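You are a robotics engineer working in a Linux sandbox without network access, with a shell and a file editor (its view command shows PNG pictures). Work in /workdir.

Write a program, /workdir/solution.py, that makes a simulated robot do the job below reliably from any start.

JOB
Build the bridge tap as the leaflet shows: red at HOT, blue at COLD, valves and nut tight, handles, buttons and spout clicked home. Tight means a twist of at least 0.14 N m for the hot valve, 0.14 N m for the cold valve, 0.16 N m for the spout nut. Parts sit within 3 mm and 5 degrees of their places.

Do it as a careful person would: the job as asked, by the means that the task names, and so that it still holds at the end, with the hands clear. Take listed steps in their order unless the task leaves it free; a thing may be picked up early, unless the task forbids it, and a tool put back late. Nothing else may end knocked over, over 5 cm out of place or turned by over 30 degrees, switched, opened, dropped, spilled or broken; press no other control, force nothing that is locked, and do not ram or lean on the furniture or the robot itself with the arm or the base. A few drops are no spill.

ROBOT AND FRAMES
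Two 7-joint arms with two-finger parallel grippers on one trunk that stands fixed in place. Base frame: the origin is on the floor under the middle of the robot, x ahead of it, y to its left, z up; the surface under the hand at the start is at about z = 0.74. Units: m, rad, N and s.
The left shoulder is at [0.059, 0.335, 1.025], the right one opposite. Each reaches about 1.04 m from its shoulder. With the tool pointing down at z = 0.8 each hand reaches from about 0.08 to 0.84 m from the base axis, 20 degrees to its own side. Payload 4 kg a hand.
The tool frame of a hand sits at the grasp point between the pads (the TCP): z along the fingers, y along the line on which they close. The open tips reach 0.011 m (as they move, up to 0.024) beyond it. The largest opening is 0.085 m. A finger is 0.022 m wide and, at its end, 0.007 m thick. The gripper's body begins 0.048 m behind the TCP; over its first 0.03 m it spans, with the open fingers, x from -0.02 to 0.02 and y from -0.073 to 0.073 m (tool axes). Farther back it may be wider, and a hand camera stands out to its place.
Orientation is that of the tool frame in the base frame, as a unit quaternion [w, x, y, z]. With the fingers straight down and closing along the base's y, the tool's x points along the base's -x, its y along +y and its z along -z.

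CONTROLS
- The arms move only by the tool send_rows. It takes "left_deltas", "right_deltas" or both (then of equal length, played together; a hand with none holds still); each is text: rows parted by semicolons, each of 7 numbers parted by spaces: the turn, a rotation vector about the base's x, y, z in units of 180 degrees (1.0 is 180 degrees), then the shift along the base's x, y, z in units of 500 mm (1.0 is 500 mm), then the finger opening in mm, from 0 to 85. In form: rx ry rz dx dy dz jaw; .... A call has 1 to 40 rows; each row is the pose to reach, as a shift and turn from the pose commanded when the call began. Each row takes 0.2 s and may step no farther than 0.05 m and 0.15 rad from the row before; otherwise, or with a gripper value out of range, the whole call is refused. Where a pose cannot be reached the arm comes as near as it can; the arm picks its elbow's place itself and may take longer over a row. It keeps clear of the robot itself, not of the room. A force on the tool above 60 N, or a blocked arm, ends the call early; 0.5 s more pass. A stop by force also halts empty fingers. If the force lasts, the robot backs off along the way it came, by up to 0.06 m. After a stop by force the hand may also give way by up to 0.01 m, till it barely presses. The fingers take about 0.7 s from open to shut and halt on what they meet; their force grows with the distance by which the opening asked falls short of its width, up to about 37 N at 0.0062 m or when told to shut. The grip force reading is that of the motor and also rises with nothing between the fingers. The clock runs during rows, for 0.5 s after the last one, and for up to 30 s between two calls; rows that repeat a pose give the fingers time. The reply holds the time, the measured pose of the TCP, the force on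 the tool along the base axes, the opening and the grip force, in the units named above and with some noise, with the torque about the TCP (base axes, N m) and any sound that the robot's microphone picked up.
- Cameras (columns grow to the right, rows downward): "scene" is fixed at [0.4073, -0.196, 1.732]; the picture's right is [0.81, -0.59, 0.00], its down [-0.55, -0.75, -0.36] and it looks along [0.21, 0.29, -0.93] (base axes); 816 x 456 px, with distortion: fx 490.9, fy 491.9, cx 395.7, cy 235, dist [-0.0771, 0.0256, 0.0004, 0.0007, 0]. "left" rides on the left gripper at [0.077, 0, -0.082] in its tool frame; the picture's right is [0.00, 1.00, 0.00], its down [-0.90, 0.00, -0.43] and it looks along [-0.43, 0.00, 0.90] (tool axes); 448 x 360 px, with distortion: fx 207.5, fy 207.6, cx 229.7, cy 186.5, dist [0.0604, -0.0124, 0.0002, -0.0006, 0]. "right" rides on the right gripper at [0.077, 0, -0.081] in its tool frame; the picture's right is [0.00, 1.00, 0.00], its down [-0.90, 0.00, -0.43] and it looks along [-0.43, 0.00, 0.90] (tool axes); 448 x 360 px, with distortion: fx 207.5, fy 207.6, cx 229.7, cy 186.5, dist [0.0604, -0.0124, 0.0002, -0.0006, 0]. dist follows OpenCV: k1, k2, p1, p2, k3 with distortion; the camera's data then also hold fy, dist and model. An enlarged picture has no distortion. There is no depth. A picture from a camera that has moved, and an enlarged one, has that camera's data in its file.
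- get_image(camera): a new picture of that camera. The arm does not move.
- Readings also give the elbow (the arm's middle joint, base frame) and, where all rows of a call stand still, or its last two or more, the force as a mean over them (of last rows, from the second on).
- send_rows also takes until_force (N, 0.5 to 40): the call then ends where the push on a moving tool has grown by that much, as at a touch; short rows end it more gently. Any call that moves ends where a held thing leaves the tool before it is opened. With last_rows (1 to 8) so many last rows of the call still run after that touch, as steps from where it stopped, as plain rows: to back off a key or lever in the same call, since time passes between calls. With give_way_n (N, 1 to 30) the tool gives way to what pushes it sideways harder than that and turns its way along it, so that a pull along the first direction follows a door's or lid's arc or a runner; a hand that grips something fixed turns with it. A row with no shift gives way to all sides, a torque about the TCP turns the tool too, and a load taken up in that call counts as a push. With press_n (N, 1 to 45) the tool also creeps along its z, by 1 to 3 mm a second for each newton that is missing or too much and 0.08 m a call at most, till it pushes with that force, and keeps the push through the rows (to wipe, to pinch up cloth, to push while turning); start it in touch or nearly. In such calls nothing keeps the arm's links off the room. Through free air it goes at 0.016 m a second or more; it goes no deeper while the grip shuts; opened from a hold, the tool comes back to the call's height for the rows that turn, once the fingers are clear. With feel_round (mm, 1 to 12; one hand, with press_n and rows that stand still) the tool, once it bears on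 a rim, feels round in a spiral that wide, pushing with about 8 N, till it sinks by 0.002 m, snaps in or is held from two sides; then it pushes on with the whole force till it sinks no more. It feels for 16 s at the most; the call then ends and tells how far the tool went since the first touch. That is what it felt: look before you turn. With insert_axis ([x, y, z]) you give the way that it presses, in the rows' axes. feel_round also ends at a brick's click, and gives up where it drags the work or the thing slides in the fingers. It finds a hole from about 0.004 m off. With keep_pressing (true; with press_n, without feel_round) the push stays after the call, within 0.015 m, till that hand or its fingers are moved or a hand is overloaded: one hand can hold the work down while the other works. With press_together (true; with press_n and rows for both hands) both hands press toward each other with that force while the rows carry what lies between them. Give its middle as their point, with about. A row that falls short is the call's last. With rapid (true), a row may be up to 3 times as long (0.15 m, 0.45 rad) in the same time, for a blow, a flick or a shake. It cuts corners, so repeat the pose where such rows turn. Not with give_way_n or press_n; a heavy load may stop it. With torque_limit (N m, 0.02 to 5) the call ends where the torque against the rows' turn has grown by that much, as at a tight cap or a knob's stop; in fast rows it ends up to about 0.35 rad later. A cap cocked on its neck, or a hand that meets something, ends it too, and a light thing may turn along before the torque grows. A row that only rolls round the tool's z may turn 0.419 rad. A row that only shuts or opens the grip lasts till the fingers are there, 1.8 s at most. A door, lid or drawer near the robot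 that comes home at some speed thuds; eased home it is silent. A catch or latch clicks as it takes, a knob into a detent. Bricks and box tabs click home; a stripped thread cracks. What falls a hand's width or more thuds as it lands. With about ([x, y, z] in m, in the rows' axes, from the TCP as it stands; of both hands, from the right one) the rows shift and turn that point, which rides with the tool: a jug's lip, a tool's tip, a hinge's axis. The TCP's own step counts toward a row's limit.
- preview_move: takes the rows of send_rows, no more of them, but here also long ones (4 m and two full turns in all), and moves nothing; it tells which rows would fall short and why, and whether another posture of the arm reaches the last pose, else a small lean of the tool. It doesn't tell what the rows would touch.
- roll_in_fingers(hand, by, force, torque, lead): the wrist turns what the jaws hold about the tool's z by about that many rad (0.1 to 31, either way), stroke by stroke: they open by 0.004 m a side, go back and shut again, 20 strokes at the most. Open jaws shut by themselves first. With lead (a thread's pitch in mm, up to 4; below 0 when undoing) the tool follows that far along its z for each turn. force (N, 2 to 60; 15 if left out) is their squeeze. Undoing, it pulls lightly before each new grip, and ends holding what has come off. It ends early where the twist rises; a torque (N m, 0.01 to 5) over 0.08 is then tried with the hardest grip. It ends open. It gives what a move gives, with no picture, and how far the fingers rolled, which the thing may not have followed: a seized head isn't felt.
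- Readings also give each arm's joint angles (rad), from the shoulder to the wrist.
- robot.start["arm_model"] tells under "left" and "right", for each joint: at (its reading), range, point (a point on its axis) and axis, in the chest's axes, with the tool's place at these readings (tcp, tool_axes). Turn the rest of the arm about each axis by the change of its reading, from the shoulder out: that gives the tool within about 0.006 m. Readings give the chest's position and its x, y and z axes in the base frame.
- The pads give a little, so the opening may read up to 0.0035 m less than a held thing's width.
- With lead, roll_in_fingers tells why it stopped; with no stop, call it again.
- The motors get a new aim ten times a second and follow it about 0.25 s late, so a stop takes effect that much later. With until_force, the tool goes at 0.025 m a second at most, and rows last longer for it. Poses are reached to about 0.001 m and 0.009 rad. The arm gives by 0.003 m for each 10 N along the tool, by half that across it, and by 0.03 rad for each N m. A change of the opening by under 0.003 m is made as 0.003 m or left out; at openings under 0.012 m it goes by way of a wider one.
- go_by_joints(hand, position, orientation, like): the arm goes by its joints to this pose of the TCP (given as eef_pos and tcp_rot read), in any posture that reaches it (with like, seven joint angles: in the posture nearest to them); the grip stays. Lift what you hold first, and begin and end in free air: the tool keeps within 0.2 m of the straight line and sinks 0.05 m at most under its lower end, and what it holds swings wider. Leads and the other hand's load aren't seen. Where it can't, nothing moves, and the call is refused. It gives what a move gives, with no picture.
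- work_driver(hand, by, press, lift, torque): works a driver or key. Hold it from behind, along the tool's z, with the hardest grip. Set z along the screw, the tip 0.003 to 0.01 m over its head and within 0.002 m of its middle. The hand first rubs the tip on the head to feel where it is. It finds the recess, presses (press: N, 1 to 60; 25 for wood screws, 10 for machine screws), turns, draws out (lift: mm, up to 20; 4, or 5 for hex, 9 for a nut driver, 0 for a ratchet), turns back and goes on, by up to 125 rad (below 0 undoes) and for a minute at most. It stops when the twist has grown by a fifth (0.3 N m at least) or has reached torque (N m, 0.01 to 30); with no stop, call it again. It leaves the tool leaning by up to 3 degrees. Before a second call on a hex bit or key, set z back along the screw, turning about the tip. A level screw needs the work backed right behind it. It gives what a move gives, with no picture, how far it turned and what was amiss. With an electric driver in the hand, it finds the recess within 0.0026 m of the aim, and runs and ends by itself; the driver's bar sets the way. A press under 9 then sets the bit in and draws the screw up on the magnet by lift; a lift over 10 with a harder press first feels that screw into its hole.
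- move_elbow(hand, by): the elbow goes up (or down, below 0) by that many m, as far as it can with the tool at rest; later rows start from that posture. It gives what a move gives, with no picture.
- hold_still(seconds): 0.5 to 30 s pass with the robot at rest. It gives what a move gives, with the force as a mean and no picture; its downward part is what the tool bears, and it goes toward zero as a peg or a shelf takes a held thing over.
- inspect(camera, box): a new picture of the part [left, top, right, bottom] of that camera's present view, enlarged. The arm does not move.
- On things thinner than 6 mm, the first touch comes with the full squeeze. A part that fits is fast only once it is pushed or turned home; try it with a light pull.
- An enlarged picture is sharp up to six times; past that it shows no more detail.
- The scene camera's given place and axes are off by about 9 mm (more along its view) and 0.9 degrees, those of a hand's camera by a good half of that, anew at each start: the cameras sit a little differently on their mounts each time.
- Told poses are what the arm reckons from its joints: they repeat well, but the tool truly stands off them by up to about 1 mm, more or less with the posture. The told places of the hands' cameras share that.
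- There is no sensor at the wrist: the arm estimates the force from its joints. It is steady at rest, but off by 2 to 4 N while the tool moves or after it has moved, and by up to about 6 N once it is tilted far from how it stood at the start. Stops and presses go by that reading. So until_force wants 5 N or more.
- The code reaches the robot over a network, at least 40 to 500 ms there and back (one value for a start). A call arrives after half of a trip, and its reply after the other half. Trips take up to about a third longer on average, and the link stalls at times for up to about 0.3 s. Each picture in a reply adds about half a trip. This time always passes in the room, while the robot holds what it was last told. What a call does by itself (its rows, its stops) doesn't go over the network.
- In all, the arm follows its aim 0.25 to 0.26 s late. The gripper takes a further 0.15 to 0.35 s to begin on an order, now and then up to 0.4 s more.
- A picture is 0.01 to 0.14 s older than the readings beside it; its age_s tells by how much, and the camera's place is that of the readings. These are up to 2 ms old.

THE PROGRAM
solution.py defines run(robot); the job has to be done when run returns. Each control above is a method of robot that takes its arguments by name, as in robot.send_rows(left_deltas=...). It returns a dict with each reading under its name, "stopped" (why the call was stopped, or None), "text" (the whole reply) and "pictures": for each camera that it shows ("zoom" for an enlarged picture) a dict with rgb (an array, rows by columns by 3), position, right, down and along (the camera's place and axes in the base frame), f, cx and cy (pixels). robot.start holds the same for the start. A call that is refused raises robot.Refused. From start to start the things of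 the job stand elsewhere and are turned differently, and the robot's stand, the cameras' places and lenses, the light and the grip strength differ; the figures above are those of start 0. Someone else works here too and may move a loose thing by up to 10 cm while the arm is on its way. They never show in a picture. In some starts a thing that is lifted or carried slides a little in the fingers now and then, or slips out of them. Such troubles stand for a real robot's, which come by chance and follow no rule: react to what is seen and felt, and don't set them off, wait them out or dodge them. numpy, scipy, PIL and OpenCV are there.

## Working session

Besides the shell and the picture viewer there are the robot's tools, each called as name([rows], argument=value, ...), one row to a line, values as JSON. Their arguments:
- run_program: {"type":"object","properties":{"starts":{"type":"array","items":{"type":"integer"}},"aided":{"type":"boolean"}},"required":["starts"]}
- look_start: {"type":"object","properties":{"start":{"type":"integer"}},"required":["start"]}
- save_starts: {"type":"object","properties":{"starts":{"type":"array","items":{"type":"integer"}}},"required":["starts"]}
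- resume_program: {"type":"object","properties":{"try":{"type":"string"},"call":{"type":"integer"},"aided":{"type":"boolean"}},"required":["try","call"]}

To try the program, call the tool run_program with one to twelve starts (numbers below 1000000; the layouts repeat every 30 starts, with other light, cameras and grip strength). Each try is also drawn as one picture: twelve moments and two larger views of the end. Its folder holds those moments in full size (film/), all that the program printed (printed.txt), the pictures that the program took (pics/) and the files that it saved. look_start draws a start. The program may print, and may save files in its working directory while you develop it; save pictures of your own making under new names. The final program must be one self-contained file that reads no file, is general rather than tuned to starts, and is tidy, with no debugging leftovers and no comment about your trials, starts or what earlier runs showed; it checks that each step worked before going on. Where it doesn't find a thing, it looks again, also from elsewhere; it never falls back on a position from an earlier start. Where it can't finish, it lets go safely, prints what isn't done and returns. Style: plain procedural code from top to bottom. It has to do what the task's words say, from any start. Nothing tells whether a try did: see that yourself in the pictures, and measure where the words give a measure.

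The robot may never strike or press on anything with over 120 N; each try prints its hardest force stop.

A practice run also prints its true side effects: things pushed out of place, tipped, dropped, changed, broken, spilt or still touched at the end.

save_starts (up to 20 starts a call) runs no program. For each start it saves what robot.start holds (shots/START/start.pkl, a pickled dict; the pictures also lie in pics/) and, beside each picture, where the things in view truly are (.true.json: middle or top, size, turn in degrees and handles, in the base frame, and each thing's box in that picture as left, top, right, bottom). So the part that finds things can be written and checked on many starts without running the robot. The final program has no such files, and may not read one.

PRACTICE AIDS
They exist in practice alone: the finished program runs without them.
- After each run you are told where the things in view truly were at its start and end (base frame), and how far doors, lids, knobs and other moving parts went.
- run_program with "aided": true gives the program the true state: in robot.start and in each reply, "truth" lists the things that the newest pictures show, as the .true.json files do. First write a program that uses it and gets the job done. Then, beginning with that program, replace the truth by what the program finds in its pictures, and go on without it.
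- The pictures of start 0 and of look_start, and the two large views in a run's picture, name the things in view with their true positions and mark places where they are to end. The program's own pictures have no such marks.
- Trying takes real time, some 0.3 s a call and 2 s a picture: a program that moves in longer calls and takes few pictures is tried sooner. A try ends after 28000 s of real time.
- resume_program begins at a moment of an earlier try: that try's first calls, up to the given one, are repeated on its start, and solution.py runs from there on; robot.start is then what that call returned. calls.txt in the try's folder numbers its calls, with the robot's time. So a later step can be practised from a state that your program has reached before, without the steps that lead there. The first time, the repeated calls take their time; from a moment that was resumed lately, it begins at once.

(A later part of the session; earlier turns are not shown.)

```bash
cd /workdir; cat dev/p2_motion.py dev/p3_tap.py
```

```text
# ---------------------------------------------------------------- moving and looking

HANDS = ("left", "right")
UPPER_ARM, FOREARM, WRIST = 0.42, 0.314, 0.3095
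FULL_STRETCH = 0.722
GIVE = 0.7 * MM
EASY_POSTURE = [-0.3, 0.5, -0.6, 1.4, 0.3, 1.4, -0.3]
STILL = np.zeros(3)
STATE = {}


def act(control, **arguments):
    reply = getattr(STATE["robot"], control)(**arguments)
    STATE["readings"].update(reply)
    STATE["clicked"] |= any(sound in str(reply.get("heard")) for sound in ("snap", "click"))
    return reply


def reading(hand, name):
    return np.array(STATE["readings"][f"{hand}_{name}"])


def tool_pose(hand):
    return frame(reading(hand, "eef_pos"), Rotation.from_quat(np.roll(reading(hand, "tcp_rot"), -1)).as_matrix())


def describe_hand(start, hand):
    """What the program keeps about an arm: its shoulder, its camera, and the pose and opening last asked of it."""
    model, picture = start["arm_model"][hand], start["pictures"][hand]
    chest = frame(start["chest position"], np.array(start["chest axes"]).T)
    tool = frame(start[hand + "_eef_pos"], orthonormal(chest[:3, :3] @ np.array(model["tool_axes"]).T))
    return {"shoulder": place(chest, model["point"][1]), "told mount": np.linalg.inv(tool) @ camera_pose(picture),
            "mount": np.zeros(6), "lens": picture, "aim": tool, "opening": 0.085}


def pointing(azimuth, lean=0.0):
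    """Tool axes: fingers down, camera toward the azimuth, tips leaning that way about the closing line."""
    return turn([0, 0, azimuth]) @ turn([0, -lean, 0]) @ np.diag([1.0, -1.0, -1.0])


def heading(pose):
    return bearing(pose[:3, 1]) + np.pi / 2


def outward(hand, point):
    return bearing(point - STATE[hand]["shoulder"])


def twist(hand, pose):
    """How far the wrist is turned from the middle of its range."""
    return wrap(heading(pose) - outward(hand, pose[:3, 3]))


def backed(pose, distance):
    return shifted(pose, -distance * pose[:3, 2])


def stretch(hand, pose):
    return np.linalg.norm(place(pose, [0, 0, -WRIST]) - STATE[hand]["shoulder"])


def wrist_bend(hand, pose):
    """The angle between the tool and the forearm, with the elbow up."""
    arm, span = place(pose, [0, 0, -WRIST]) - STATE[hand]["shoulder"], stretch(hand, pose)
    droop = np.arccos(np.clip((span ** 2 + FOREARM ** 2 - UPPER_ARM ** 2) / (2 * span * FOREARM), -1, 1))
    return np.arccos(np.clip(turn(droop * unit(np.cross(UP, arm))) @ unit(arm) @ pose[:3, 2], -1, 1))


def within_reach(hand, pose):
    """The pose, drawn toward the shoulder as far as the arm's length asks."""
    arm = place(pose, [0, 0, -WRIST]) - STATE[hand]["shoulder"]
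    span = np.sqrt(max(FULL_STRETCH ** 2 - arm[2] ** 2, 0.01))
    return shifted(pose, -unit(arm * [1, 1, 0]) * max(0, np.hypot(*arm[:2]) - span))


def nearest_hand(point):
    return min(HANDS, key=lambda hand: np.linalg.norm(point - STATE[hand]["shoulder"]) - 0.02 * (hand == STATE["busy"]))


def other_hand(hand):
    return HANDS[hand == "left"]


def inward(hand):
    """The sense of a turn from straight ahead toward the other hand's side."""
    return -np.sign(STATE[hand]["shoulder"][1])


def send(hand, rows, **options):
    """Send rows of (turn, shift, opening), each counted from the hand's aim, and keep track of that aim."""
    arm = STATE[hand]
    text = "; ".join(" ".join(f"{v:.6f}" for v in (*np.divide(spin, np.pi), *np.divide(shift, 0.5), opening / MM))
                     for spin, shift, opening in rows)
    reply = act("send_rows", **{hand + "_deltas": text}, **options)
    spin, shift, arm["opening"] = rows[-1]
    if "press_n" in options:
        arm["aim"] = shifted(tool_pose(hand), -GIVE * max(reading(hand, "force")[2], 0) * UP)
    elif reply["stopped"]:
        arm["aim"] = tool_pose(hand)
    else:
        arm["aim"] = frame(arm["aim"][:3, 3] + shift, turn(spin) @ arm["aim"][:3, :3])
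    return reply


def nudge(hand, shift=STILL, rows=1, opening=None, **options):
    opening = STATE[hand]["opening"] if opening is None else opening
    rows = max(rows, int(np.linalg.norm(shift) / 0.04) + 1)
    return send(hand, [(STILL, shift * k / rows, opening) for k in range(1, rows + 1)], **options)


def route(hand, start, waypoints, step):
    """Poses a row apart through the waypoints, within the arm's reach and turning the way that spares the wrist."""
    poses = []
    for end in waypoints:
        spin = twist(hand, end) - twist(hand, start) + wrap(outward(hand, end[:3, 3]) - outward(hand, start[:3, 3]))
        tip = rotation_vector(turn(-spin * UP) @ end[:3, :3] @ start[:3, :3].T)
        shift = end[:3, 3] - start[:3, 3]
        least = int(np.ceil(max(np.linalg.norm(shift) / step, np.linalg.norm(spin * UP + tip) / 0.14) - 1e-6))
        for count in range(least, 3 * least + 1):
            leg = [frame(start[:3, 3] + t * shift, turn(t * spin * UP) @ turn(t * tip) @ start[:3, :3])
                   for t in np.linspace(0, 1, count + 1)]
            leg[1:-1] = [within_reach(hand, pose) for pose in leg[1:-1]]
            if all(np.linalg.norm(a[:3, 3] - b[:3, 3]) < 0.049 for a, b in zip(leg, leg[1:])):
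                break
        poses, start = poses + leg[1:], end
    return poses + [start]


def go(hand, *waypoints, opening=None, step=0.04):
    """Move through the waypoints in free air; tells whether the arm got there without being stopped."""
    arm = STATE[hand]
    opening = arm["opening"] if opening is None else opening
    poses = route(hand, arm["aim"], waypoints, step)
    for begin in range(0, len(poses), 21):
        aim = arm["aim"]
        rows = [(rotation_vector(p[:3, :3] @ aim[:3, :3].T), p[:3, 3] - aim[:3, 3], opening) for p in poses[begin:begin + 21]]
        if send(hand, rows)["stopped"]:
            return False
    # Each landing scatters a little about the aim, so only a large miss is taken at its word.
    shift, spin = miss(hand, arm["aim"])
    trust = 1 if np.linalg.norm(shift) > 1.8 * MM or np.linalg.norm(spin) > 0.015 else 0.35
    arm["aim"] = frame(arm["aim"][:3, 3] + trust * shift, turn(trust * spin) @ arm["aim"][:3, :3])
    return True


def miss(hand, pose):
    """The shift and turn by which the tool stands off a pose."""
    now = tool_pose(hand)
    return now[:3, 3] - pose[:3, 3], rotation_vector(now[:3, :3] @ pose[:3, :3].T)


def go_exactly(hand, *waypoints, within=MM, **options):
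    """Move slowly through the waypoints, and once or twice more to the last where the tool lands off it."""
    for _ in range(3):
        if not go(hand, *waypoints, step=0.02, **options):
            return False
        waypoints = waypoints[-1:]
        error = np.linalg.norm(miss(hand, waypoints[0])[0])
        if error < within:
            break
    return error < 3 * MM


def press(hand, force, rows=5):
    """Push straight down with a force until the hand sinks no more or something clicks in."""
    for _ in range(5):
        before = reading(hand, "eef_pos")[2]
        reply = nudge(hand, rows=rows, press_n=force, insert_axis=[0, 0, -1])
        resting = before - reading(hand, "eef_pos")[2] < 0.4 * MM or reading(hand, "force")[2] > 0.8 * force
        if resting or reply["stopped"] or STATE["clicked"]:
            return
        rows = 5


def unload(hand):
    """Take back the push that a press has left in the arm."""
    depth = miss(hand, STATE[hand]["aim"])[0][2]
    if depth > MM:
        nudge(hand, depth * UP, rows=2)


def look(hand, point, radius):
    """An enlarged view of what lies within a radius of a point."""
    lens, told_mount = STATE[hand]["lens"], STATE[hand]["told mount"]
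    q = local(tool_pose(hand) @ told_mount, point)
    ray, size = q[:2] / q[2], np.array(lens["rgb"].shape[1::-1])
    middle = [lens["cx"], lens["cy"]] + lens["f"] * ray * (1 + lens["dist"][0] * min(ray @ ray, 2))
    half = size * np.clip(lens["f"] * radius / q[2] / size[1], 1 / 12, 1 / 2)
    middle = np.clip(middle, half, size - half)
    box = [int(round(v)) for v in (*(middle - half), *(middle + half))]
    picture = act("inspect", camera=hand, box=box)["pictures"]["zoom"]
    tool = frame(reading(hand, "eef_pos"), camera_pose(picture)[:3, :3] @ told_mount[:3, :3].T)
    screens = [(tool, finger_boxes(reading(hand, "grip_width")))] + STATE["wood"]
    return make_view(picture, tool @ told_mount, STATE[hand]["mount"], screens)


def viewpoint(hand, point, distance, aside=0.0, lean=0.0, above=0.2):
    """A tool pose from which the camera sees a point at a distance, a little above its picture's middle."""
    axes, mount = pointing(outward(hand, point) + aside, lean), STATE[hand]["told mount"]
    return within_reach(hand, frame(point - axes @ place(mount, distance * unit(np.array([0, -above, 1]))), axes))


def rest_pose(hand):
    return frame(STATE[hand]["shoulder"] * [1, 1.25, 1] + [0.42, 0, -0.02], pointing(0, 0.3))


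def unwind(hand):
    """Bring an arm to its rest by its joints, in the posture that leaves them the most room."""
    pose = rest_pose(hand)
    quaternion = np.roll(Rotation.from_matrix(pose[:3, :3]).as_quat(), 1)
    try:
        act("go_by_joints", hand=hand, position=pose[:3, 3].tolist(), orientation=quaternion.tolist(), like=EASY_POSTURE)
        STATE[hand]["aim"] = tool_pose(hand)
    except STATE["robot"].Refused:
        go(hand, pose)


def park(hand):
    if np.linalg.norm(miss(hand, rest_pose(hand))[0]) > 0.03:
        travel(hand, rest_pose(hand), opening=0.085, step=0.048)


def use(hand):
    """Make room for one hand, and put its wrist the right way round; gives that hand."""
    STATE["busy"] = hand
    park(other_hand(hand))
    roll, bend = reading(hand, "joint angles")[4:6]
    if abs(roll) > 1.4 or bend < 0.1:
        park(hand)
        unwind(hand)
    return hand


# ---------------------------------------------------------------- the tap's body and the cameras' mounts

# The tap's axes: the origin lies under the boss, y runs along the bridge, and x points away from the labels.
SPAN = 75 * MM
BOSS_TOP = (0, 0, 83 * MM)
TABLE = 0.74
BODY = SHAPES["boss"] + moved(SHAPES["column"], frame((0, SPAN, 0))) + moved(SHAPES["column"], frame((0, -SPAN, 0)))
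BODY_SKIN = np.vstack([skin(BODY + [rod(10.5, (0, -54, 48), (0, 54, 48)), rod(21, (0, 0, 36), (0, 0, 60)),
                                    rod(25, (0, 75, 12), (0, 75, 16)), rod(25, (0, -75, 12), (0, -75, 16))]),
                       np.mgrid[-65:66:10, -120:121:10, 12:13].reshape(3, -1).T * MM])
LABEL = np.mgrid[-57:-38:3, -18:19:3, 12:13].reshape(3, -1).T * MM


def adjust(matches, mount, tap, height_spread):
    """The camera mount and body pose that best explain the edges matched in several views."""
    def body(x):
        return frame(tap[:3, 3] + x[6:9], turn(x[9] * UP) @ tap[:3, :3])

    def misfit(x):
        errors = [x[:3] / 0.007, x[3:6] / 0.008, [x[8] / height_spread]]
        for view, points, uv, across in matches:
            remount(view, x[:6])
            errors.append(((project(view, place(body(x), points)) - uv) * across).sum(1) * 3 / np.sqrt(len(uv)))
        return np.concatenate(errors)

    x = least_squares(misfit, np.r_[mount, np.zeros(4)], x_scale=MM).x
    return x[:6], body(x)


def measure_body(hand):
    """Look at the bare body from around; gives the matched edges, the camera's mount and the body's pose."""
    tap, mount, views = STATE["tap"], STATE[hand]["mount"], []
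    top = place(tap, BOSS_TOP)
    sense = np.sign(twist(hand, tool_pose(hand))) or 1
    for aside, lean, distance, above in ((1.5, 0, 0.21, 0.3), (0.7, 0.2, 0.28, 0.1), (-0.1, 0.6, 0.21, 0.1),
                                         (-1.5, 0, 0.21, 0.3), (-0.4, 0.05, 0.2, 0.2)):
        go(hand, viewpoint(hand, top, distance, sense * aside, lean, above))
        views.append(look(hand, top, 0.09))
    for reach, heights in ((0.035, np.arange(-0.024, 0.025, 0.004)), (0.004, [0]), (0.002, [0])):
        matches = []
        for view in views:
            remount(view, mount)
            pose = best_of(view, BODY, [shifted(tap, height * UP) for height in heights], reach)[1]
            quality, _, match = fit([view], BODY, pose, FREE)
            matches += match if quality > 0.4 else []
        if len(matches) < 4:
            return None
        mount, tap = adjust(matches, mount, tap, 0.05)
    return matches, mount, tap


def calibrate():
    """Find how both hand cameras really sit, with the body as the gauge."""
    results = {}
    for hand in sorted(HANDS, key=lambda hand: hand != STATE["busy"]):
        use(hand)
        results[hand] = measure_body(hand)
        if not results[hand]:
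            return False
        _, STATE[hand]["mount"], STATE["tap"] = results[hand]
    height = np.mean([tap[2, 3] for _, _, tap in results.values()])
    for hand, (matches, mount, tap) in results.items():
        STATE[hand]["mount"], STATE["tap"] = adjust(matches, mount, shifted(tap, (height - tap[2, 3]) * UP), 1e-5)
    return True


def read_labels(view, pose):
    """Turn the tap's axes to its labels and note which column is HOT; tells whether the labels show."""
    colours = {(angle, y): redness(view, place(spun(pose, [angle])[0], LABEL + [0, y, 0]))
               for angle in (0, np.pi) for y in (SPAN, -SPAN)}
    angle, y = max(colours, key=colours.get)
    STATE["tap"] = spun(pose, [angle])[0]
    STATE["sites"] = {"red": (0, y, 0), "blue": (0, -y, 0), None: (0, 0, 0)}
    return colours[angle, y] - colours[angle, -y] > 0.18
```

```bash
cd /workdir; cat dev/p4_plan.py
```

```text
# ---------------------------------------------------------------- the parts, and room for the hands

def in_metres(**sizes):
    return {name: np.multiply(size, MM) for name, size in sizes.items()}


# jaws: the least and the most opening when it is held, and the opening to take it with. Above a part's own foot:
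# floor, the lowest that the fingers may go; sunk, the top of its holder. Its foot above the body's: stored; entry,
# where it first meets the tap; led, below which it has found its way in; rest, where it comes to lie; seat, where
# it is home. slack: how far it can slide down and still be held.
KINDS = {
    "valve": in_metres(jaws=(20, 29, 41), floor=24, sunk=20, stored=2, entry=62, led=52, rest=49, seat=42, slack=0),
    "shroud": in_metres(jaws=(37, 43, 55), floor=5, sunk=0, stored=0, entry=102, led=65, rest=62, seat=62, slack=0),
    "ring": in_metres(jaws=(38, 44, 56), floor=1.8, sunk=0, stored=0, entry=83, led=69, rest=66, seat=66, slack=0),
    "nut": in_metres(jaws=(37, 43, 55), floor=4, sunk=0, stored=0, entry=83, led=81.3, rest=79.5, seat=74, slack=0),
    "handle": in_metres(jaws=(20, 26, 38), floor=17.5, sunk=0, stored=0, entry=102, led=92.5, rest=89.5, seat=88, slack=0),
    "button": in_metres(jaws=(18, 24, 36), floor=7.8, sunk=6, stored=16, entry=114, led=111.8, rest=109.5, seat=108, slack=0),
    "spout": in_metres(jaws=(14, 21, 33), floor=38, sunk=30, stored=0, entry=90, led=70, rest=62, seat=60, slack=40),
}
# How far the wood of a holder reaches round a hole, along the tap's x and y.
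WOOD = in_metres(valve=(33, 20), button=(26, 20), spout=(25, 25))
# An axis of each part, and its tilts in degrees at which the part lies still and can be taken properly.
HANDY = {"valve": (2, [90]), "shroud": (2, [0, 90]), "ring": (2, [0, 180]), "nut": (2, [0, 90]), "handle": (2, [0]),
         "button": (2, [46, 90]), "spout": (1, [0, 180])}
LEAFLET = [("valve", "red"), ("valve", "blue"), ("shroud", "blue"), ("shroud", "red"), ("ring", None), ("nut", None),
           ("handle", "blue"), ("handle", "red"), ("button", "blue"), ("button", "red"), ("spout", None)]
COLOURED = ("valve", "handle", "button")
SYMMETRY = {"handle": np.pi / 2, "spout": 2 * np.pi}
# The gripper's body, its neck, its camera and the wrist, in the tool's axes.
HAND_BOXES = [np.array([[-0.02, -0.073, -0.078], [0.02, 0.073, -0.048]]),
              np.array([[-0.042, -0.045, -0.16], [0.042, 0.045, -0.078]]),
              np.array([[0.04, -0.03, -0.125], [0.105, 0.03, -0.066]]),
              np.array([[-0.055, -0.055, -0.36], [0.055, 0.055, -0.16]])]
LEANS = np.r_[0:0.3:0.06, 0.3:1.6:0.1]
HEADROOM = 0.035
# Low down, the hands keep within the table's sides and short of the leaflet.
SIDE, SIDE_TOP, BACK = 0.405, 0.93, 0.88
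LATTICE = np.mgrid[0:1:3j, 0:1:3j, 0:1:4j].reshape(3, -1).T
AZIMUTHS = np.arange(24) * np.pi / 12


def on_tap(part, height):
    """The pose of a part at its site; the spout reaches out over the labels."""
    foot = STATE["sites"][part["side"]] + KINDS[part["kind"]][height] * UP
    return STATE["tap"] @ frame(foot, turn(np.pi * (part["kind"] == "spout") * UP))


def built_at(side):
    """The shape and pose of what stands at one of the tap's three sites so far, the topmost part first."""
    site, shape = STATE["tap"] @ frame(STATE["sites"][side]), SHAPES["column" if side else "boss"]
    for part in STATE["parts"]:
        if part["fitted"] and part["side"] == side:
            shape = moved(SHAPES[part["kind"]], np.linalg.inv(site) @ on_tap(part, "seat")) + shape
    return shape, site


def built_tap():
    """The shape of the tap as it is so far, in its own axes, the middle site first."""
    sites = [built_at(side) for side in (None, "red", "blue")]
    return [solid for shape, site in sites for solid in moved(shape, np.linalg.inv(STATE["tap"]) @ site)]


def skew(part):
    """The turn that a cross or a spout on the tap still needs."""
    if part["kind"] not in SYMMETRY:
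        return 0.0
    return wrap(bearing(on_tap(part, "seat")[:3, 0]) - bearing(part["pose"][:3, 0]), SYMMETRY[part["kind"]])


def holder(kind, pose):
    """What hides the foot of a part that stands in a holder."""
    sunk, stored = KINDS[kind]["sunk"], KINDS[kind]["stored"]
    inside = sunk and pose[2, 2] > 0.99 and abs(pose[2, 3] - STATE["tap"][2, 3] - stored) < 0.005
    return [([rod(24, (0, 0, -stored / MM), (0, 0, sunk / MM))], pose)] if inside else []


def wood_round(kind, pose):
    """The pose and box of a part's holder."""
    (x, y), top = WOOD[kind], KINDS[kind]["stored"] + KINDS[kind]["sunk"] - 0.5 * MM
    return frame(np.append(pose[:2, 3], STATE["tap"][2, 3]), STATE["tap"][:3, :3]), np.array([[[-x, -y, 0], [x, y, top]]])


def obstacles(but=None):
    """Points on all that stands on the board; a lost part is taken to be where it was last."""
    clouds = [place(STATE["tap"], BODY_SKIN)] + [place(pose, box_points(boxes, 6 * MM)) for pose, boxes in STATE["wood"]]
    for part in STATE["parts"]:
        pose = on_tap(part, "seat") if part["fitted"] else part["last"] if part["pose"] is None else part["pose"]
        if pose is not None and part is not but:
            clouds.append(place(pose, SKINS[part["kind"]]))
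    return np.vstack(clouds)


def hand_boxes(opening):
    return np.vstack([finger_boxes(opening), HAND_BOXES])


def lowest(pose, boxes):
    return (place(pose, boxes.mean(1))[:, 2] - (boxes[:, 1] - boxes[:, 0]) / 2 @ np.abs(pose[2, :3])).min()


def gap(pose, boxes, points):
    """The smallest distance between the points and boxes that ride with the tool."""
    q = local(pose, points)
    q = q[np.all((q > boxes.min((0, 1)) - 0.02) & (q < boxes.max((0, 1)) + 0.02), axis=1), None]
    return np.linalg.norm(np.maximum(np.maximum(boxes[:, 0] - q, q - boxes[:, 1]), 0), axis=-1).min(initial=0.02)


def fenced_in(pose, boxes):
    """Whether boxes that ride with the tool keep off the board, and off what stands beside and behind the work."""
    points = place(pose, (boxes[:, :1] + LATTICE * (boxes[:, 1:] - boxes[:, :1])).reshape(-1, 3))
    x, y, z = points.T
    over_board = np.all((points[:, :2] > STATE["board"][0]) & (points[:, :2] < STATE["board"][1]), axis=1)
    return not np.any(over_board & (z < STATE["tap"][2, 3]) | (np.abs(y) > SIDE) & (z < SIDE_TOP) | (x > BACK + (z - TABLE) / 2))


def roomy(pose, boxes, points):
    """Whether boxes that ride with the tool are in free air."""
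    return lowest(pose, boxes) > STATE["tap"][2, 3] + HEADROOM and fenced_in(pose, boxes) and gap(pose, boxes, points) > 0.013


def travel(hand, pose, opening=None, step=0.04, load=None):
    """Go up, across above whatever stands on the way, and down to a pose."""
    start, points = STATE[hand]["aim"], obstacles(load)
    boxes = np.vstack([hand_boxes(width) for width in {float(reading(hand, "grip_width")), opening or 0.0}])
    if load:
        own = SKINS[load["kind"]]
        cloud = place(load["held"], np.vstack([own, own - KINDS[load["kind"]]["slack"] * UP]))
        boxes = np.vstack([boxes, [[cloud.min(0), cloud.max(0)]]])
    for height in min(start[2, 3], pose[2, 3]) + np.arange(0, 0.25, 0.012):
        ends = [within_reach(hand, shifted(p, (height - p[2, 3]) * UP)) if p[2, 3] < height else p for p in (start, pose)]
        if all(roomy(p, boxes, points) for p in ends[:1] + route(hand, ends[0], ends[1:], 0.02)):
            break
    return go(hand, *ends, pose, opening=opening, step=step)


def come_over(hand, point, distance, **how):
    """Bring a hand's camera to see a point from a distance, or from farther where the hand needs room."""
    points = obstacles()
    for extra in np.arange(0, 0.25, 0.02):
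        pose = viewpoint(hand, point, distance + extra, **how)
        if roomy(pose, hand_boxes(0.085), points):
            break
    travel(hand, pose, opening=0.085)


def views_from(hand, point, distance, radius, *ways):
    """Views of a point, each from as far round toward the hand's own side and as far aslant as a way says."""
    views = []
    for aside, lean in ways:
        come_over(hand, point, distance, aside=aside * inward(hand), lean=lean)
        views.append(look(hand, point, radius))
    return views


def grip_frame(kind, azimuth, lean=0.0, slide=0.0, roll=0.0):
    """The tool's pose for holding a part, in the part's axes.

    The fingers' lowest edge is at the part's floor, but for a slide along their tips. A roll of half a turn puts
    the camera on the other side.
    """
    axes = pointing(azimuth, lean)
    ahead = np.interp(lean, [0, 0.6, np.pi / 2], [-0.011, -0.002, 0.005])
    edge = turn(azimuth * UP) @ [ahead, 0, KINDS[kind]["floor"]]
    position = edge + (0.011 - slide) * axes[:, 0] - fingertip(KINDS[kind]["jaws"][:2].mean()) * axes[:, 2]
    return frame(position, axes @ turn(roll * UP))


def standoff(kind, grip):
    """How far the tool has to back away from a grip for the fingers to be well clear of the part."""
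    q = local(grip, SKINS[kind])
    return 0.042 - q[(np.abs(q[:, 0]) < 0.02) & (np.abs(q[:, 1]) < 0.04), 2].min()


def strain(hand, pose):
    """How awkward a pose is for an arm, with room to lift from it; infinite where it is out of reach."""
    turned_by, span = abs(twist(hand, pose)), stretch(hand, shifted(pose, 0.03 * UP))
    if not 0.33 < span < FULL_STRETCH or turned_by > 2.7 or wrist_bend(hand, pose) > 1.9:
        return np.inf
    return 0.1 * turned_by + (2 - 2 * abs(pose[2, 2])) * turned_by ** 2 * 0.2 + 2 * max(span - 0.68, 0) + max(turned_by - 2.1, 0)


def crowding(jaws, pose, points, ground):
    """How close the open hand comes to anything at a pose; infinite where it would touch."""
    boxes = hand_boxes(jaws[2])
    bottom = lowest(pose, boxes)
    if bottom < ground + MM or lowest(pose, boxes[2:3]) < ground + 0.008 or lowest(pose, boxes[5:]) < ground + 0.008:
        return np.inf
    if not (fenced_in(pose, boxes) and fenced_in(backed(pose, 0.06), boxes)):
        return np.inf
    points = points[points[:, 2] > bottom]
    room = min(gap(pose, boxes[:6], points), gap(pose, boxes[6:], points) / 4)
    return np.inf if room < 1.5 * MM else 200 * max(0.005 - room, 0)


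def best_delivery(hand, part, grip, points):
    """The least cost, and the turn of the part about its axis, with which the hand can set it in."""
    kind, rest = part["kind"], on_tap(part, "rest")
    rise = (KINDS[kind]["entry"] - KINDS[kind]["rest"] + KINDS[kind]["slack"] - 0.018) * UP
    options, best = [], (np.inf, 0.0)
    for spin, pose in zip(AZIMUTHS, spun(rest, AZIMUTHS)):
        # A spout may be set in askew and turned afterwards.
        askew = abs(wrap(spin, SYMMETRY[kind])) if kind in SYMMETRY else 0
        extra = 0 if askew < 0.01 else 2 + askew if kind == "spout" else np.inf
        options.append((strain(hand, shifted(pose @ grip, rise)) + extra, spin, pose @ grip))
    for cost, spin, pose in sorted(options, key=first):
        if cost < best[0]:
            best = min(best, (cost + crowding(KINDS[kind]["jaws"], pose, points, STATE["tap"][2, 3]), spin))
    return best


def delivery_cost(hand, part, grip, points):
    return best_delivery(hand, part, grip, points)[0]


def squaring_poses(part, grip):
    """The tool's poses for turning a part on the tap in line with the body."""
    foot, angle, steps = part["pose"][:3, 3], bearing(part["pose"][:3, 0]), int(2 + abs(skew(part)) / 0.2)
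    return [frame(foot, turn((angle + skew(part) * k / steps) * UP)) @ grip for k in range(1, steps + 1)]


def squaring_cost(hand, part, grip, points):
    return max(strain(hand, pose) + crowding(KINDS[part["kind"]]["jaws"], pose, points, STATE["tap"][2, 3])
               for pose in squaring_poses(part, grip))


def proper_grips(part):
    """The cost, grip and jaws of each way to take a part so that its foot stays free."""
    for azimuth, lean, slide, roll in itertools.product(AZIMUTHS, LEANS, (0, 0.004, 0.008), (0, np.pi)):
        grip = grip_frame(part["kind"], azimuth, lean, slide, roll)
        grasp = part["pose"] @ grip
        if abs(grasp[2, 1]) < 0.4 and (lean > 0.3 or slide == roll == 0):
            slant = max(lean, np.arccos(np.clip(-grasp[2, 2], -1, 1)))
            yield 3 * slant + 5 * abs(grasp[2, 1]) + 100 * slide + 0.2 * roll, grip, KINDS[part["kind"]]["jaws"]


def awry(kind, ups):
    """How far a part is from lying handily, when one of these directions in its own axes points up."""
    axis, tilts = HANDY[kind]
    return np.abs(np.arccos(np.clip(ups[..., axis, None], -1, 1)) - np.radians(tilts)).min(-1)


def pinch_lines(kind, pose):
    """The cost, middle, azimuth, closing line and width of each level pinch.

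    A pinch goes across one of a part's solids, from end to end or, at a cost, slantwise over the whole part.
    """
    own, centre = place(pose, SKINS[kind]), place(pose, CENTRES[kind])
    for azimuth in AZIMUTHS:
        line = turn(azimuth * UP)[:, 1]
        for solid in SHAPES[kind]:
            at = pose @ solid["frame"]
            if abs(line @ at[:3, 2]) < 0.135:
                across = unit(line - at[:3, 2] * (line @ at[:3, 2]))
                yield 0, place(at, solid["ball"][0]), azimuth, across, 2 * solid["section"][:, 0].max()
        spread = ((own - centre) @ line)[np.abs((own - centre) @ np.cross(line, UP)) < 0.012]
        if kind != "spout":
            cost = 0 if abs(line @ pose[:3, 2]) > 0.985 else 4
            yield cost, centre + line * (spread.min() + spread.max()) / 2, azimuth, line, np.ptp(spread)


def any_grips(part):
    """The cost, grip and jaws of each pinch by which a part can be moved; cheap where it can then be laid handily."""
    kind, pose = part["kind"], part["pose"]
    own, ups = place(pose, SKINS[kind]), np.array([pointing(0, lean)[2] for lean in np.arange(-0.8, 1.05, 0.05)])
    for (cost, middle, azimuth, line, width), lean in itertools.product(pinch_lines(kind, pose), np.arange(-0.75, 1.25, 0.15)):
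        axes = turn(swing(turn(azimuth * UP)[:, 1], line)) @ pointing(azimuth, lean)
        cost += 6 * awry(kind, ups @ axes.T @ pose[:3, :3]).min() + 0.5 * abs(lean) + 20 * np.linalg.norm(middle - own.mean(0))
        for depth, aside in itertools.product((0.009, 0.005, 0.002), (0, -0.004, 0.004, -0.008, 0.008)):
            grasp = frame(middle + aside * axes[:, 0] + (depth - fingertip(width)) * axes[:, 2], axes)
            if gap(grasp, finger_boxes(width + 0.003), own) > 0:
                for play in (0.012, 0.006):
                    jaws = 0.5 * width, width + 0.004, width + play
                    yield cost + 100 * (0.021 - depth + abs(aside) - play), np.linalg.inv(pose) @ grasp, jaws


def plan_grasp(part, grips, onward=None):
    """The hand, grip and jaws that best take a part, or None; onward gives the cost of what is to follow."""
    pose, others, options = part["pose"], obstacles(part), []
    own = place(pose, SKINS[part["kind"]])
    points, ground = np.vstack([others, own]), min(own[:, 2].min(), STATE["tap"][2, 3])
    for cost, grip, jaws in grips(part):
        cost += 1.5 * sum(np.abs(pose @ grip - missed).max() < 0.3 for missed in part["missed"])
        options += [(cost + strain(hand, pose @ grip), hand, grip, jaws) for hand in HANDS]
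    best = np.inf, None
    for cost, hand, grip, jaws in sorted(options, key=first):
        if cost < best[0]:
            cost += crowding(jaws, pose @ grip, points, ground)
        if cost < best[0] and onward:
            cost += onward(hand, part, grip, others)
        best = min(best, (cost, (hand, grip, jaws)), key=first)
    return best[1]


def free_spots(points):
    """The roomiest spots of the board, among those half way between the places where things stood."""
    spots = [(a + b) / 2 for a, b in itertools.combinations(STATE["homes"], 2)]
    return sorted(spots, key=lambda spot: -np.linalg.norm(points[:, :2] - spot[:2], axis=1).min())[:12]


def plan_release(hand, part):
    """The tool's pose for laying the held part handily on a free spot."""
    points, ground = obstacles(part), STATE["tap"][2, 3]
    boxes, cloud = hand_boxes(part["jaws"][2]), place(part["held"], SKINS[part["kind"]])
    options = []
    for azimuth, lean in itertools.product(AZIMUTHS, np.arange(-0.9, 1.5, 0.05)):
        pose = frame(axes=pointing(azimuth, lean))
        bottom = place(pose, cloud)[:, 2].min()
        clear = min(bottom, lowest(pose, boxes), lowest(pose, boxes[2:3]) - 0.007, lowest(pose, boxes[5:]) - 0.007)
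        pose = shifted(pose, (ground + 0.002 - clear) * UP - place(pose, cloud.mean(0)) * [1, 1, 0])
        axes = (pose @ part["held"])[:3, :3]
        # With its top toward the robot, a lying part is the easiest to take again.
        options.append((6 * awry(part["kind"], axes[2]) + 100 * (bottom - clear) + 0.6 * (1 + axes[0, 2]), pose))
    best, spots = (np.inf, None), free_spots(points)
    for (cost, pose), (rank, spot) in itertools.product(sorted(options, key=first), enumerate(spots)):
        pose = shifted(pose, spot * [1, 1, 0])
        if cost < best[0]:
            cost += 0.03 * rank + strain(hand, pose)
        if cost < best[0] and gap(pose, np.array([[cloud.min(0), cloud.max(0)]]), points) > 0.005:
            best = min(best, (cost + crowding(part["jaws"], pose, points, ground), pose), key=first)
    return best[1]
```

```bash
cd /workdir; cat dev/p5_survey.py
```

```text
# ---------------------------------------------------------------- finding things

# Where the hands look, in turn, until all is found: the middles of patches of the table within their reach.
PATCHES = [(0.69, 0.18), (0.69, -0.18), (0.56, -0.3), (0.56, 0.3), (0.55, 0), (0.78, 0), (0.72, 0.36), (0.72, -0.36)]


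def overlook(point):
    """Bring the nearer hand high over a point; gives the hand and four views of the patch round it."""
    hand = use(nearest_hand(point))
    distance = np.linalg.norm((point - STATE[hand]["shoulder"])[:2])
    come_over(hand, point, 0.33, lean=np.interp(distance, [0.45, 0.8], [0.25, 0.65]), above=0.1)
    return hand, [look(hand, point + [x, y, 0], 0.125) for x in (-0.085, 0.085) for y in (-0.1, 0.1)]


def hints(views, shape, rests, count):
    """The likeliest poses of a shape in several views, with their scores."""
    found = [best_of(view, shape, [pose], 0.004) for view in views for _, pose in scan(view, shape, rests)[:count]]
    return sorted(found, key=first, reverse=True)


def find_tap(level, heights):
    """Find the body by its middle, its turn by its columns, and its sides by its labels."""
    shape = built_tap()
    for x, y in [(0.66, 0)] + PATCHES:
        hand, views = overlook(np.array([x, y, level + 0.05]))
        for _, pose in hints(views, built_at(None)[0], [frame((0, 0, level))], 2)[:4]:
            view = look(hand, place(pose, BOSS_TOP), 0.13)
            poses = [p for height in heights for p in spun(shifted(pose, height * UP), np.arange(0, np.pi, 0.035))]
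            quality, pose = measure([view], shape, poses, 0.02, effort=fit)
            if quality > GOOD_FIT and read_labels(view, frame(pose[:3, 3], turn(bearing(pose[:3, 0]) * UP))):
                return True
    return False


def colour_of(view, kind, pose):
    if kind in COLOURED:
        return "red" if redness(view, place(pose, circle(0.008, middle_of(SHAPES[kind])[2], 24))) > 0.05 else "blue"
    return None


def suits(part, kind, colour):
    return part["kind"] == kind and (kind not in COLOURED or part["side"] == colour)


def stored_pose(kind):
    return frame((0, 0, STATE["tap"][2, 3] + KINDS[kind]["stored"]))


def identify(view, point):
    """The quality, kind and pose of the upright part that best explains what a view shows at a point."""
    results = []
    for kind, rest in ((kind, stored_pose(kind)) for kind in KINDS):
        shape = SHAPES[kind][:2]
        middle = place(rest, middle_of(shape))
        pose = shifted(rest, on_plane(view, project(view, point), middle[2]) - middle)
        quality, pose = measure([view], shape, [pose], 0.016, holder(kind, pose), fit)
        results.append((quality, kind, pose))
    return max(results, key=first)


def find_turn(kind, pose, others=()):
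    """Go and look at a cross or a spout whose axis is known; gives the quality and its whole pose."""
    reach = np.linalg.norm(SKINS[kind][:, :2], axis=1).max()
    centre = place(pose, SKINS[kind].mean(0) * UP)
    views = views_from(use(nearest_hand(centre)), centre, 0.13 + 1.6 * reach, 1.1 * reach + 0.012, (0, 0.2 + 5 * reach))
    return measure(views, SHAPES[kind], spun(pose, np.arange(0, SYMMETRY[kind], 0.04)), 0.01, others)


def survey(point):
    """Note every part still unaccounted for that stands upright in a patch."""
    hand, views = overlook(point)
    wanted = [part for part in STATE["parts"] if part["pose"] is None]
    found = [(score, place(pose, middle_of(SHAPES[kind]))) for kind in {part["kind"] for part in wanted}
             for score, pose in hints(views, SHAPES[kind][:2], [stored_pose(kind)], 3)]
    examined = [place(part["pose"], middle_of(SHAPES[part["kind"]])) for part in STATE["parts"] if part["pose"] is not None]
    sightings = []
    for score, middle in sorted(found, key=first, reverse=True):
        beside_tap = np.any(np.abs(local(STATE["tap"], middle)[:2]) > (0.06, 0.125))
        if score > 0.36 and beside_tap and all(np.linalg.norm((middle - other)[:2]) > 0.024 for other in examined):
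            examined.append(middle)
            view = look(hand, middle, 0.04)
            quality, kind, pose = identify(view, middle)
            sightings.append((quality, kind, colour_of(view, kind, pose), pose))
    for quality, kind, colour, pose in sorted(sightings, key=first, reverse=True):
        takers = [part for part in wanted if part["pose"] is None and suits(part, kind, colour)]
        taken = any(part["pose"] is not None and np.linalg.norm(part["pose"][:2, 3] - pose[:2, 3]) < 0.02 for part in STATE["parts"])
        if quality > GOOD_FIT and takers and not taken:
            takers[0]["pose"] = pose
            STATE["homes"].append(pose[:3, 3])
            STATE["wood"] += [wood_round(kind, pose)] if holder(kind, pose) else []
            STATE["board"] = np.min(STATE["homes"], 0)[:2] - 0.06, np.max(STATE["homes"], 0)[:2] + 0.06
    for part in wanted:
        if part["pose"] is not None and part["kind"] in SYMMETRY:
            quality, pose = find_turn(part["kind"], part["pose"], holder(part["kind"], part["pose"]))
            part["pose"] = pose if quality > 0.4 else None


def find_parts():
    for x, y in PATCHES:
        if any(part["pose"] is None for part in STATE["parts"]):
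            survey(np.array([x, y, STATE["tap"][2, 3] + 0.02]))


# ---------------------------------------------------------------- finding what has been moved or has fallen

def scene_view():
    """The fixed camera's picture, without distortion, with both arms at rest."""
    for hand in HANDS:
        park(hand)
        unwind(hand)
    picture = act("inspect", camera="scene", box=[0, 0, *STATE["scene size"]])["pictures"]["zoom"]
    return make_view(picture, STATE["scene error"] @ camera_pose(picture), np.zeros(6), [])


def calibrate_scene():
    """Find how the fixed camera really sits, by the body and the parts where the hands have seen them."""
    view, things = scene_view(), [(BODY, STATE["tap"])]
    things += [(SHAPES[part["kind"]][:2], part["pose"]) for part in STATE["parts"] if part["pose"] is not None]
    shape = [solid for solids, pose in things for solid in moved(solids, pose)]
    quality, pose = fit_hard([view], shape, best_of(view, shape, [frame()], 0.07)[1], [0.02] * 6)
    if quality > 0.3:
        STATE["scene error"] = np.linalg.inv(pose)


def changes(before, view, size):
    """The points of the table where two of the fixed camera's views differ by a thing of some size."""
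    height = STATE["tap"][2, 3] + 0.012
    blur = 0.4 * size * view["f"] / (view["camera"][2, 3] - height)
    change = np.linalg.norm(cv2.GaussianBlur(view["image"] - before["image"], (0, 0), 1), axis=-1)
    change = cv2.GaussianBlur(np.clip(change - 3 * np.median(change), 0, 1.5), (0, 0), blur)
    peaks = np.argwhere((change == cv2.dilate(change, np.ones((7, 7)))) & (change > 0.1))
    points = [on_plane(view, pixel[::-1], height) for pixel in peaks]
    return [point for point in points if 0.28 < point[0] < BACK + 0.02 and abs(point[1]) < SIDE]


def ways_to_lie(kind):
    """Turns of a part that sample all the ways in which it may come to lie."""
    spins = AZIMUTHS[AZIMUTHS < SYMMETRY.get(kind, 0.1) - 0.01]
    return [turn(a * UP) @ turn([0, tilt, 0]) @ turn(spin * UP) for tilt in np.linspace(0, np.pi, 13) for spin in spins
            for a in np.linspace(0, 2 * np.pi, int(1 + 26 * np.sin(tilt)), endpoint=False)]


def centre_of(kind, pose):
    return place(pose, CENTRES[kind])


def likely_poses(views, kind, point, reach):
    """The poses, in any way of lying and at any height that there is near a point, that best explain some views."""
    shape, points, ground = SHAPES[kind], obstacles(), STATE["tap"][2, 3]
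    near = points[np.linalg.norm((points - point)[:, :2], axis=1) < reach + 0.01, 2] - ground
    step = SIZES[kind] / 22
    coarse = [shrunk(view, min(local(view["camera"], point)[2] / view["f"] / step, 1)) for view in views]
    shifts = np.moveaxis(np.mgrid[-reach:reach:step, -reach:reach:step, -0.015:0.016:1.5 * step], 0, -1)
    shifts = shifts.reshape(len(shifts), -1, 3)
    found = []
    for level in ground + np.arange(0.002, min(near.max(initial=0), 0.11) + 0.015, 0.03):
        centre = np.append(point[:2], level + CENTRES[kind][2])
        pixels = np.array([project(view, centre + shifts) - project(view, centre) for view in coarse])
        for axes in ways_to_lie(kind):
            foot = np.append((point - axes @ CENTRES[kind])[:2], level - (SKINS[kind] @ axes[2]).min())
            found.append(search_together(coarse, shape, frame(foot, axes), shifts, pixels))
    found.sort(key=first, reverse=True)
    upright = [pose for _, pose in found if pose[2, 2] > 0.95]
    return upright[:6] + [pose for _, pose in found if pose[2, 2] <= 0.95][:40]


def tube_scores(views, axes, centres):
    """How well the spout's middle line runs along the streaks in some views, for many turns and centres."""
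    line, total = centres[:, None] + (TUBE - CENTRES["spout"]) @ axes.transpose(0, 2, 1), 0
    for view in views:
        uv = project(view, line)
        along, uv = np.diff(uv, axis=1), (uv[:, 1:] + uv[:, :-1]) / 2
        channels = np.round(np.arctan2(along[..., 0], -along[..., 1]) * 12 / np.pi).astype(int) % 12
        u, v = np.moveaxis(np.clip(np.round(uv), 0, np.array(view["streaks"].shape[:0:-1]) - 1).astype(int), -1, 0)
        total = total + (view["streaks"][channels, v, u] * in_picture(view, uv)).mean(1)
    return total


def likely_spouts(views, point, reach):
    """Poses of the spout near a point: the best of very many, each bettered by ever smaller trial steps."""
    views = [shrunk(view, min(local(view["camera"], point)[2] / view["f"] / (1.2 * MM), 1)) for view in views]
    for view in views:
        view["streaks"] = np.array([cv2.GaussianBlur(edges, (0, 0), 4) for edges in edge_maps(view)])
    turns = np.array(ways_to_lie("spout"))
    heights = STATE["tap"][2, 3] + 0.012 - ((TUBE - CENTRES["spout"]) @ turns[:, 2].T).min(0)
    found = []
    for shift in np.mgrid[-reach:reach:0.012, -reach:reach:0.012].reshape(2, -1).T:
        centres = np.c_[np.tile(point[:2] + shift, (len(turns), 1)), heights]
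        scores = tube_scores(views, turns, centres)
        found += [(scores[k], turns[k], centres[k]) for k in np.argsort(scores)[-3:]]
    chance = np.random.default_rng(0)
    for size, keep in ((1, 200), (0.7, 100), (0.5, 60), (0.3, 40), (0.2, 30), (0.1, 20)):
        found = sorted(found, key=first, reverse=True)[:keep]
        for k, (_, axes, centre) in enumerate(found):
            steps = size * chance.normal(size=(400, 6)) * (np.arange(400) > 0)[:, None]
            turns, centres = turn(0.13 * steps[:, :3]) @ axes, centre + 0.007 * steps[:, 3:]
            found[k] = max(zip(tube_scores(views, turns, centres), turns, centres), key=first)
    return [frame(centre - axes @ CENTRES["spout"], axes) for _, axes, centre in found]


def accounted_for(kind, pose):
    """Whether the body or another part is known to be where this one seems to be."""
    if kind == "spout":
        return False
    shapes = [built_at(side) for side in STATE["sites"]]
    shapes += [(SHAPES[part["kind"]], part["pose"]) for part in STATE["parts"] if part["pose"] is not None]
    marks = [place(pose, middle_of(SHAPES[kind])), pose[:3, 3]]
    if any(np.linalg.norm((place(at, middle_of(shape)) - mark) * [1, 1, 0.7]) < 0.004 for shape, at in shapes for mark in marks):
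        return True
    probes = local(pose, place(STATE["tap"], BODY_SKIN))[:, None] + 0.0015 * np.vstack([np.eye(3), -np.eye(3)])
    return sum(within(solid, local(solid["frame"], probes)).all(1).sum() for solid in SHAPES[kind]) > 3


def may_be(part, view, pose):
    """Whether a thing at a pose can be this part."""
    kind = part["kind"]
    shows_top = unit(view["camera"][:3, 3] - pose[:3, 3]) @ pose[:3, 2] > 0.7
    return not accounted_for(kind, pose) and (not shows_top or suits(part, kind, colour_of(view, kind, pose)))


def best_pose(views, part, poses):
    """The quality and pose that come of fitting a part to some views from several poses."""
    kind, tap = part["kind"], [(built_tap(), STATE["tap"])]
    for scale, keep, effort in ((0.5, 8, fit), (1, 2, fit), (1, 1, fit_hard)):
        copies = [shrunk(view, scale) for view in views]
        found = [effort(copies, SHAPES[kind], pose, LOOSE, tap + holder(kind, pose))[:2] for pose in poses]
        found = sorted((f for f in found if may_be(part, views[-1], f[1])), key=first, reverse=True)[:keep]
        poses = [pose for _, pose in found]
    return found[0] if found else (0, None)


def locate(part, point):
    """Look for a part that lies near a point in any way; gives the quality and pose of what fits best."""
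    kind, size, found = part["kind"], SIZES[part["kind"]], []
    poses = [pose for pose in (part["last"], on_tap(part, "rest"))
             if pose is not None and np.linalg.norm((centre_of(kind, pose) - point)[:2]) < size]
    for reach, ways in ((0.03 + 0.4 * size, ((0.4, 0.8), (0, 0.1))), (0.01 + 0.4 * size, ((-0.6, 0.7), (1.0, 0.3)))):
        views = views_from(use(nearest_hand(point)), point, 0.19 + size, size + reach + 0.005, *ways)
        poses += likely_spouts(views, point, reach) if kind == "spout" else likely_poses(views, kind, point, reach)
        quality, pose = best_pose(views, part, poses)
        if kind == "ring" and quality and pose[2, 2] < 0:
            pose = turned(pose, np.pi * pose[:3, 0], centre_of(kind, pose))
        found.append((quality, pose))
        if not 0.38 < quality < SURE_FIT:
            break
        point, poses = centre_of(kind, pose), [pose]
    return max(found, key=first)


def places_to_look(part, last):
    """Where a missing part may be: where the table has just changed, and where it was last."""
    view, ranked, places = scene_view(), [(0.5, last)], []
    for age, before in ((0, STATE["scenes"][-1]), (0.6, STATE["scenes"][0])):
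        for point in changes(before, view, SIZES[part["kind"]]):
            emptied = any(np.linalg.norm((point - home)[:2]) < 0.014 for home in STATE["homes"])
            built_on = age > 0 and np.all(np.abs(local(STATE["tap"], point)[:2]) < (0.05, 0.12))
            ranked.append((age + np.linalg.norm((point - last)[:2]) + (emptied or built_on), point))
    for _, point in sorted(ranked, key=first)[:16]:
        if all(np.linalg.norm((point - other)[:2]) > 0.015 for other in places):
            places.append(point)
    return places


def find_again(part):
    """Look for a part at its likely places, and then all over the table; tells whether it was found."""
    last = STATE["tap"][:3, 3] if part["last"] is None else centre_of(part["kind"], part["last"])
    best = 0, None
    for count, point in enumerate(places_to_look(part, last)):
        best = max(best, locate(part, point), key=first)
        # The longer nothing better turns up, the less a sighting has to show.
        if best[0] > max(0.6 - 0.025 * count, GOOD_FIT):
            break
    if best[0] > GOOD_FIT:
        part["pose"] = best[1]
    for x, y in [last[:2]] + PATCHES:
        if part["pose"] is None:
            survey(np.array([x, y, STATE["tap"][2, 3] + 0.02]))
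    return part["pose"] is not None
```

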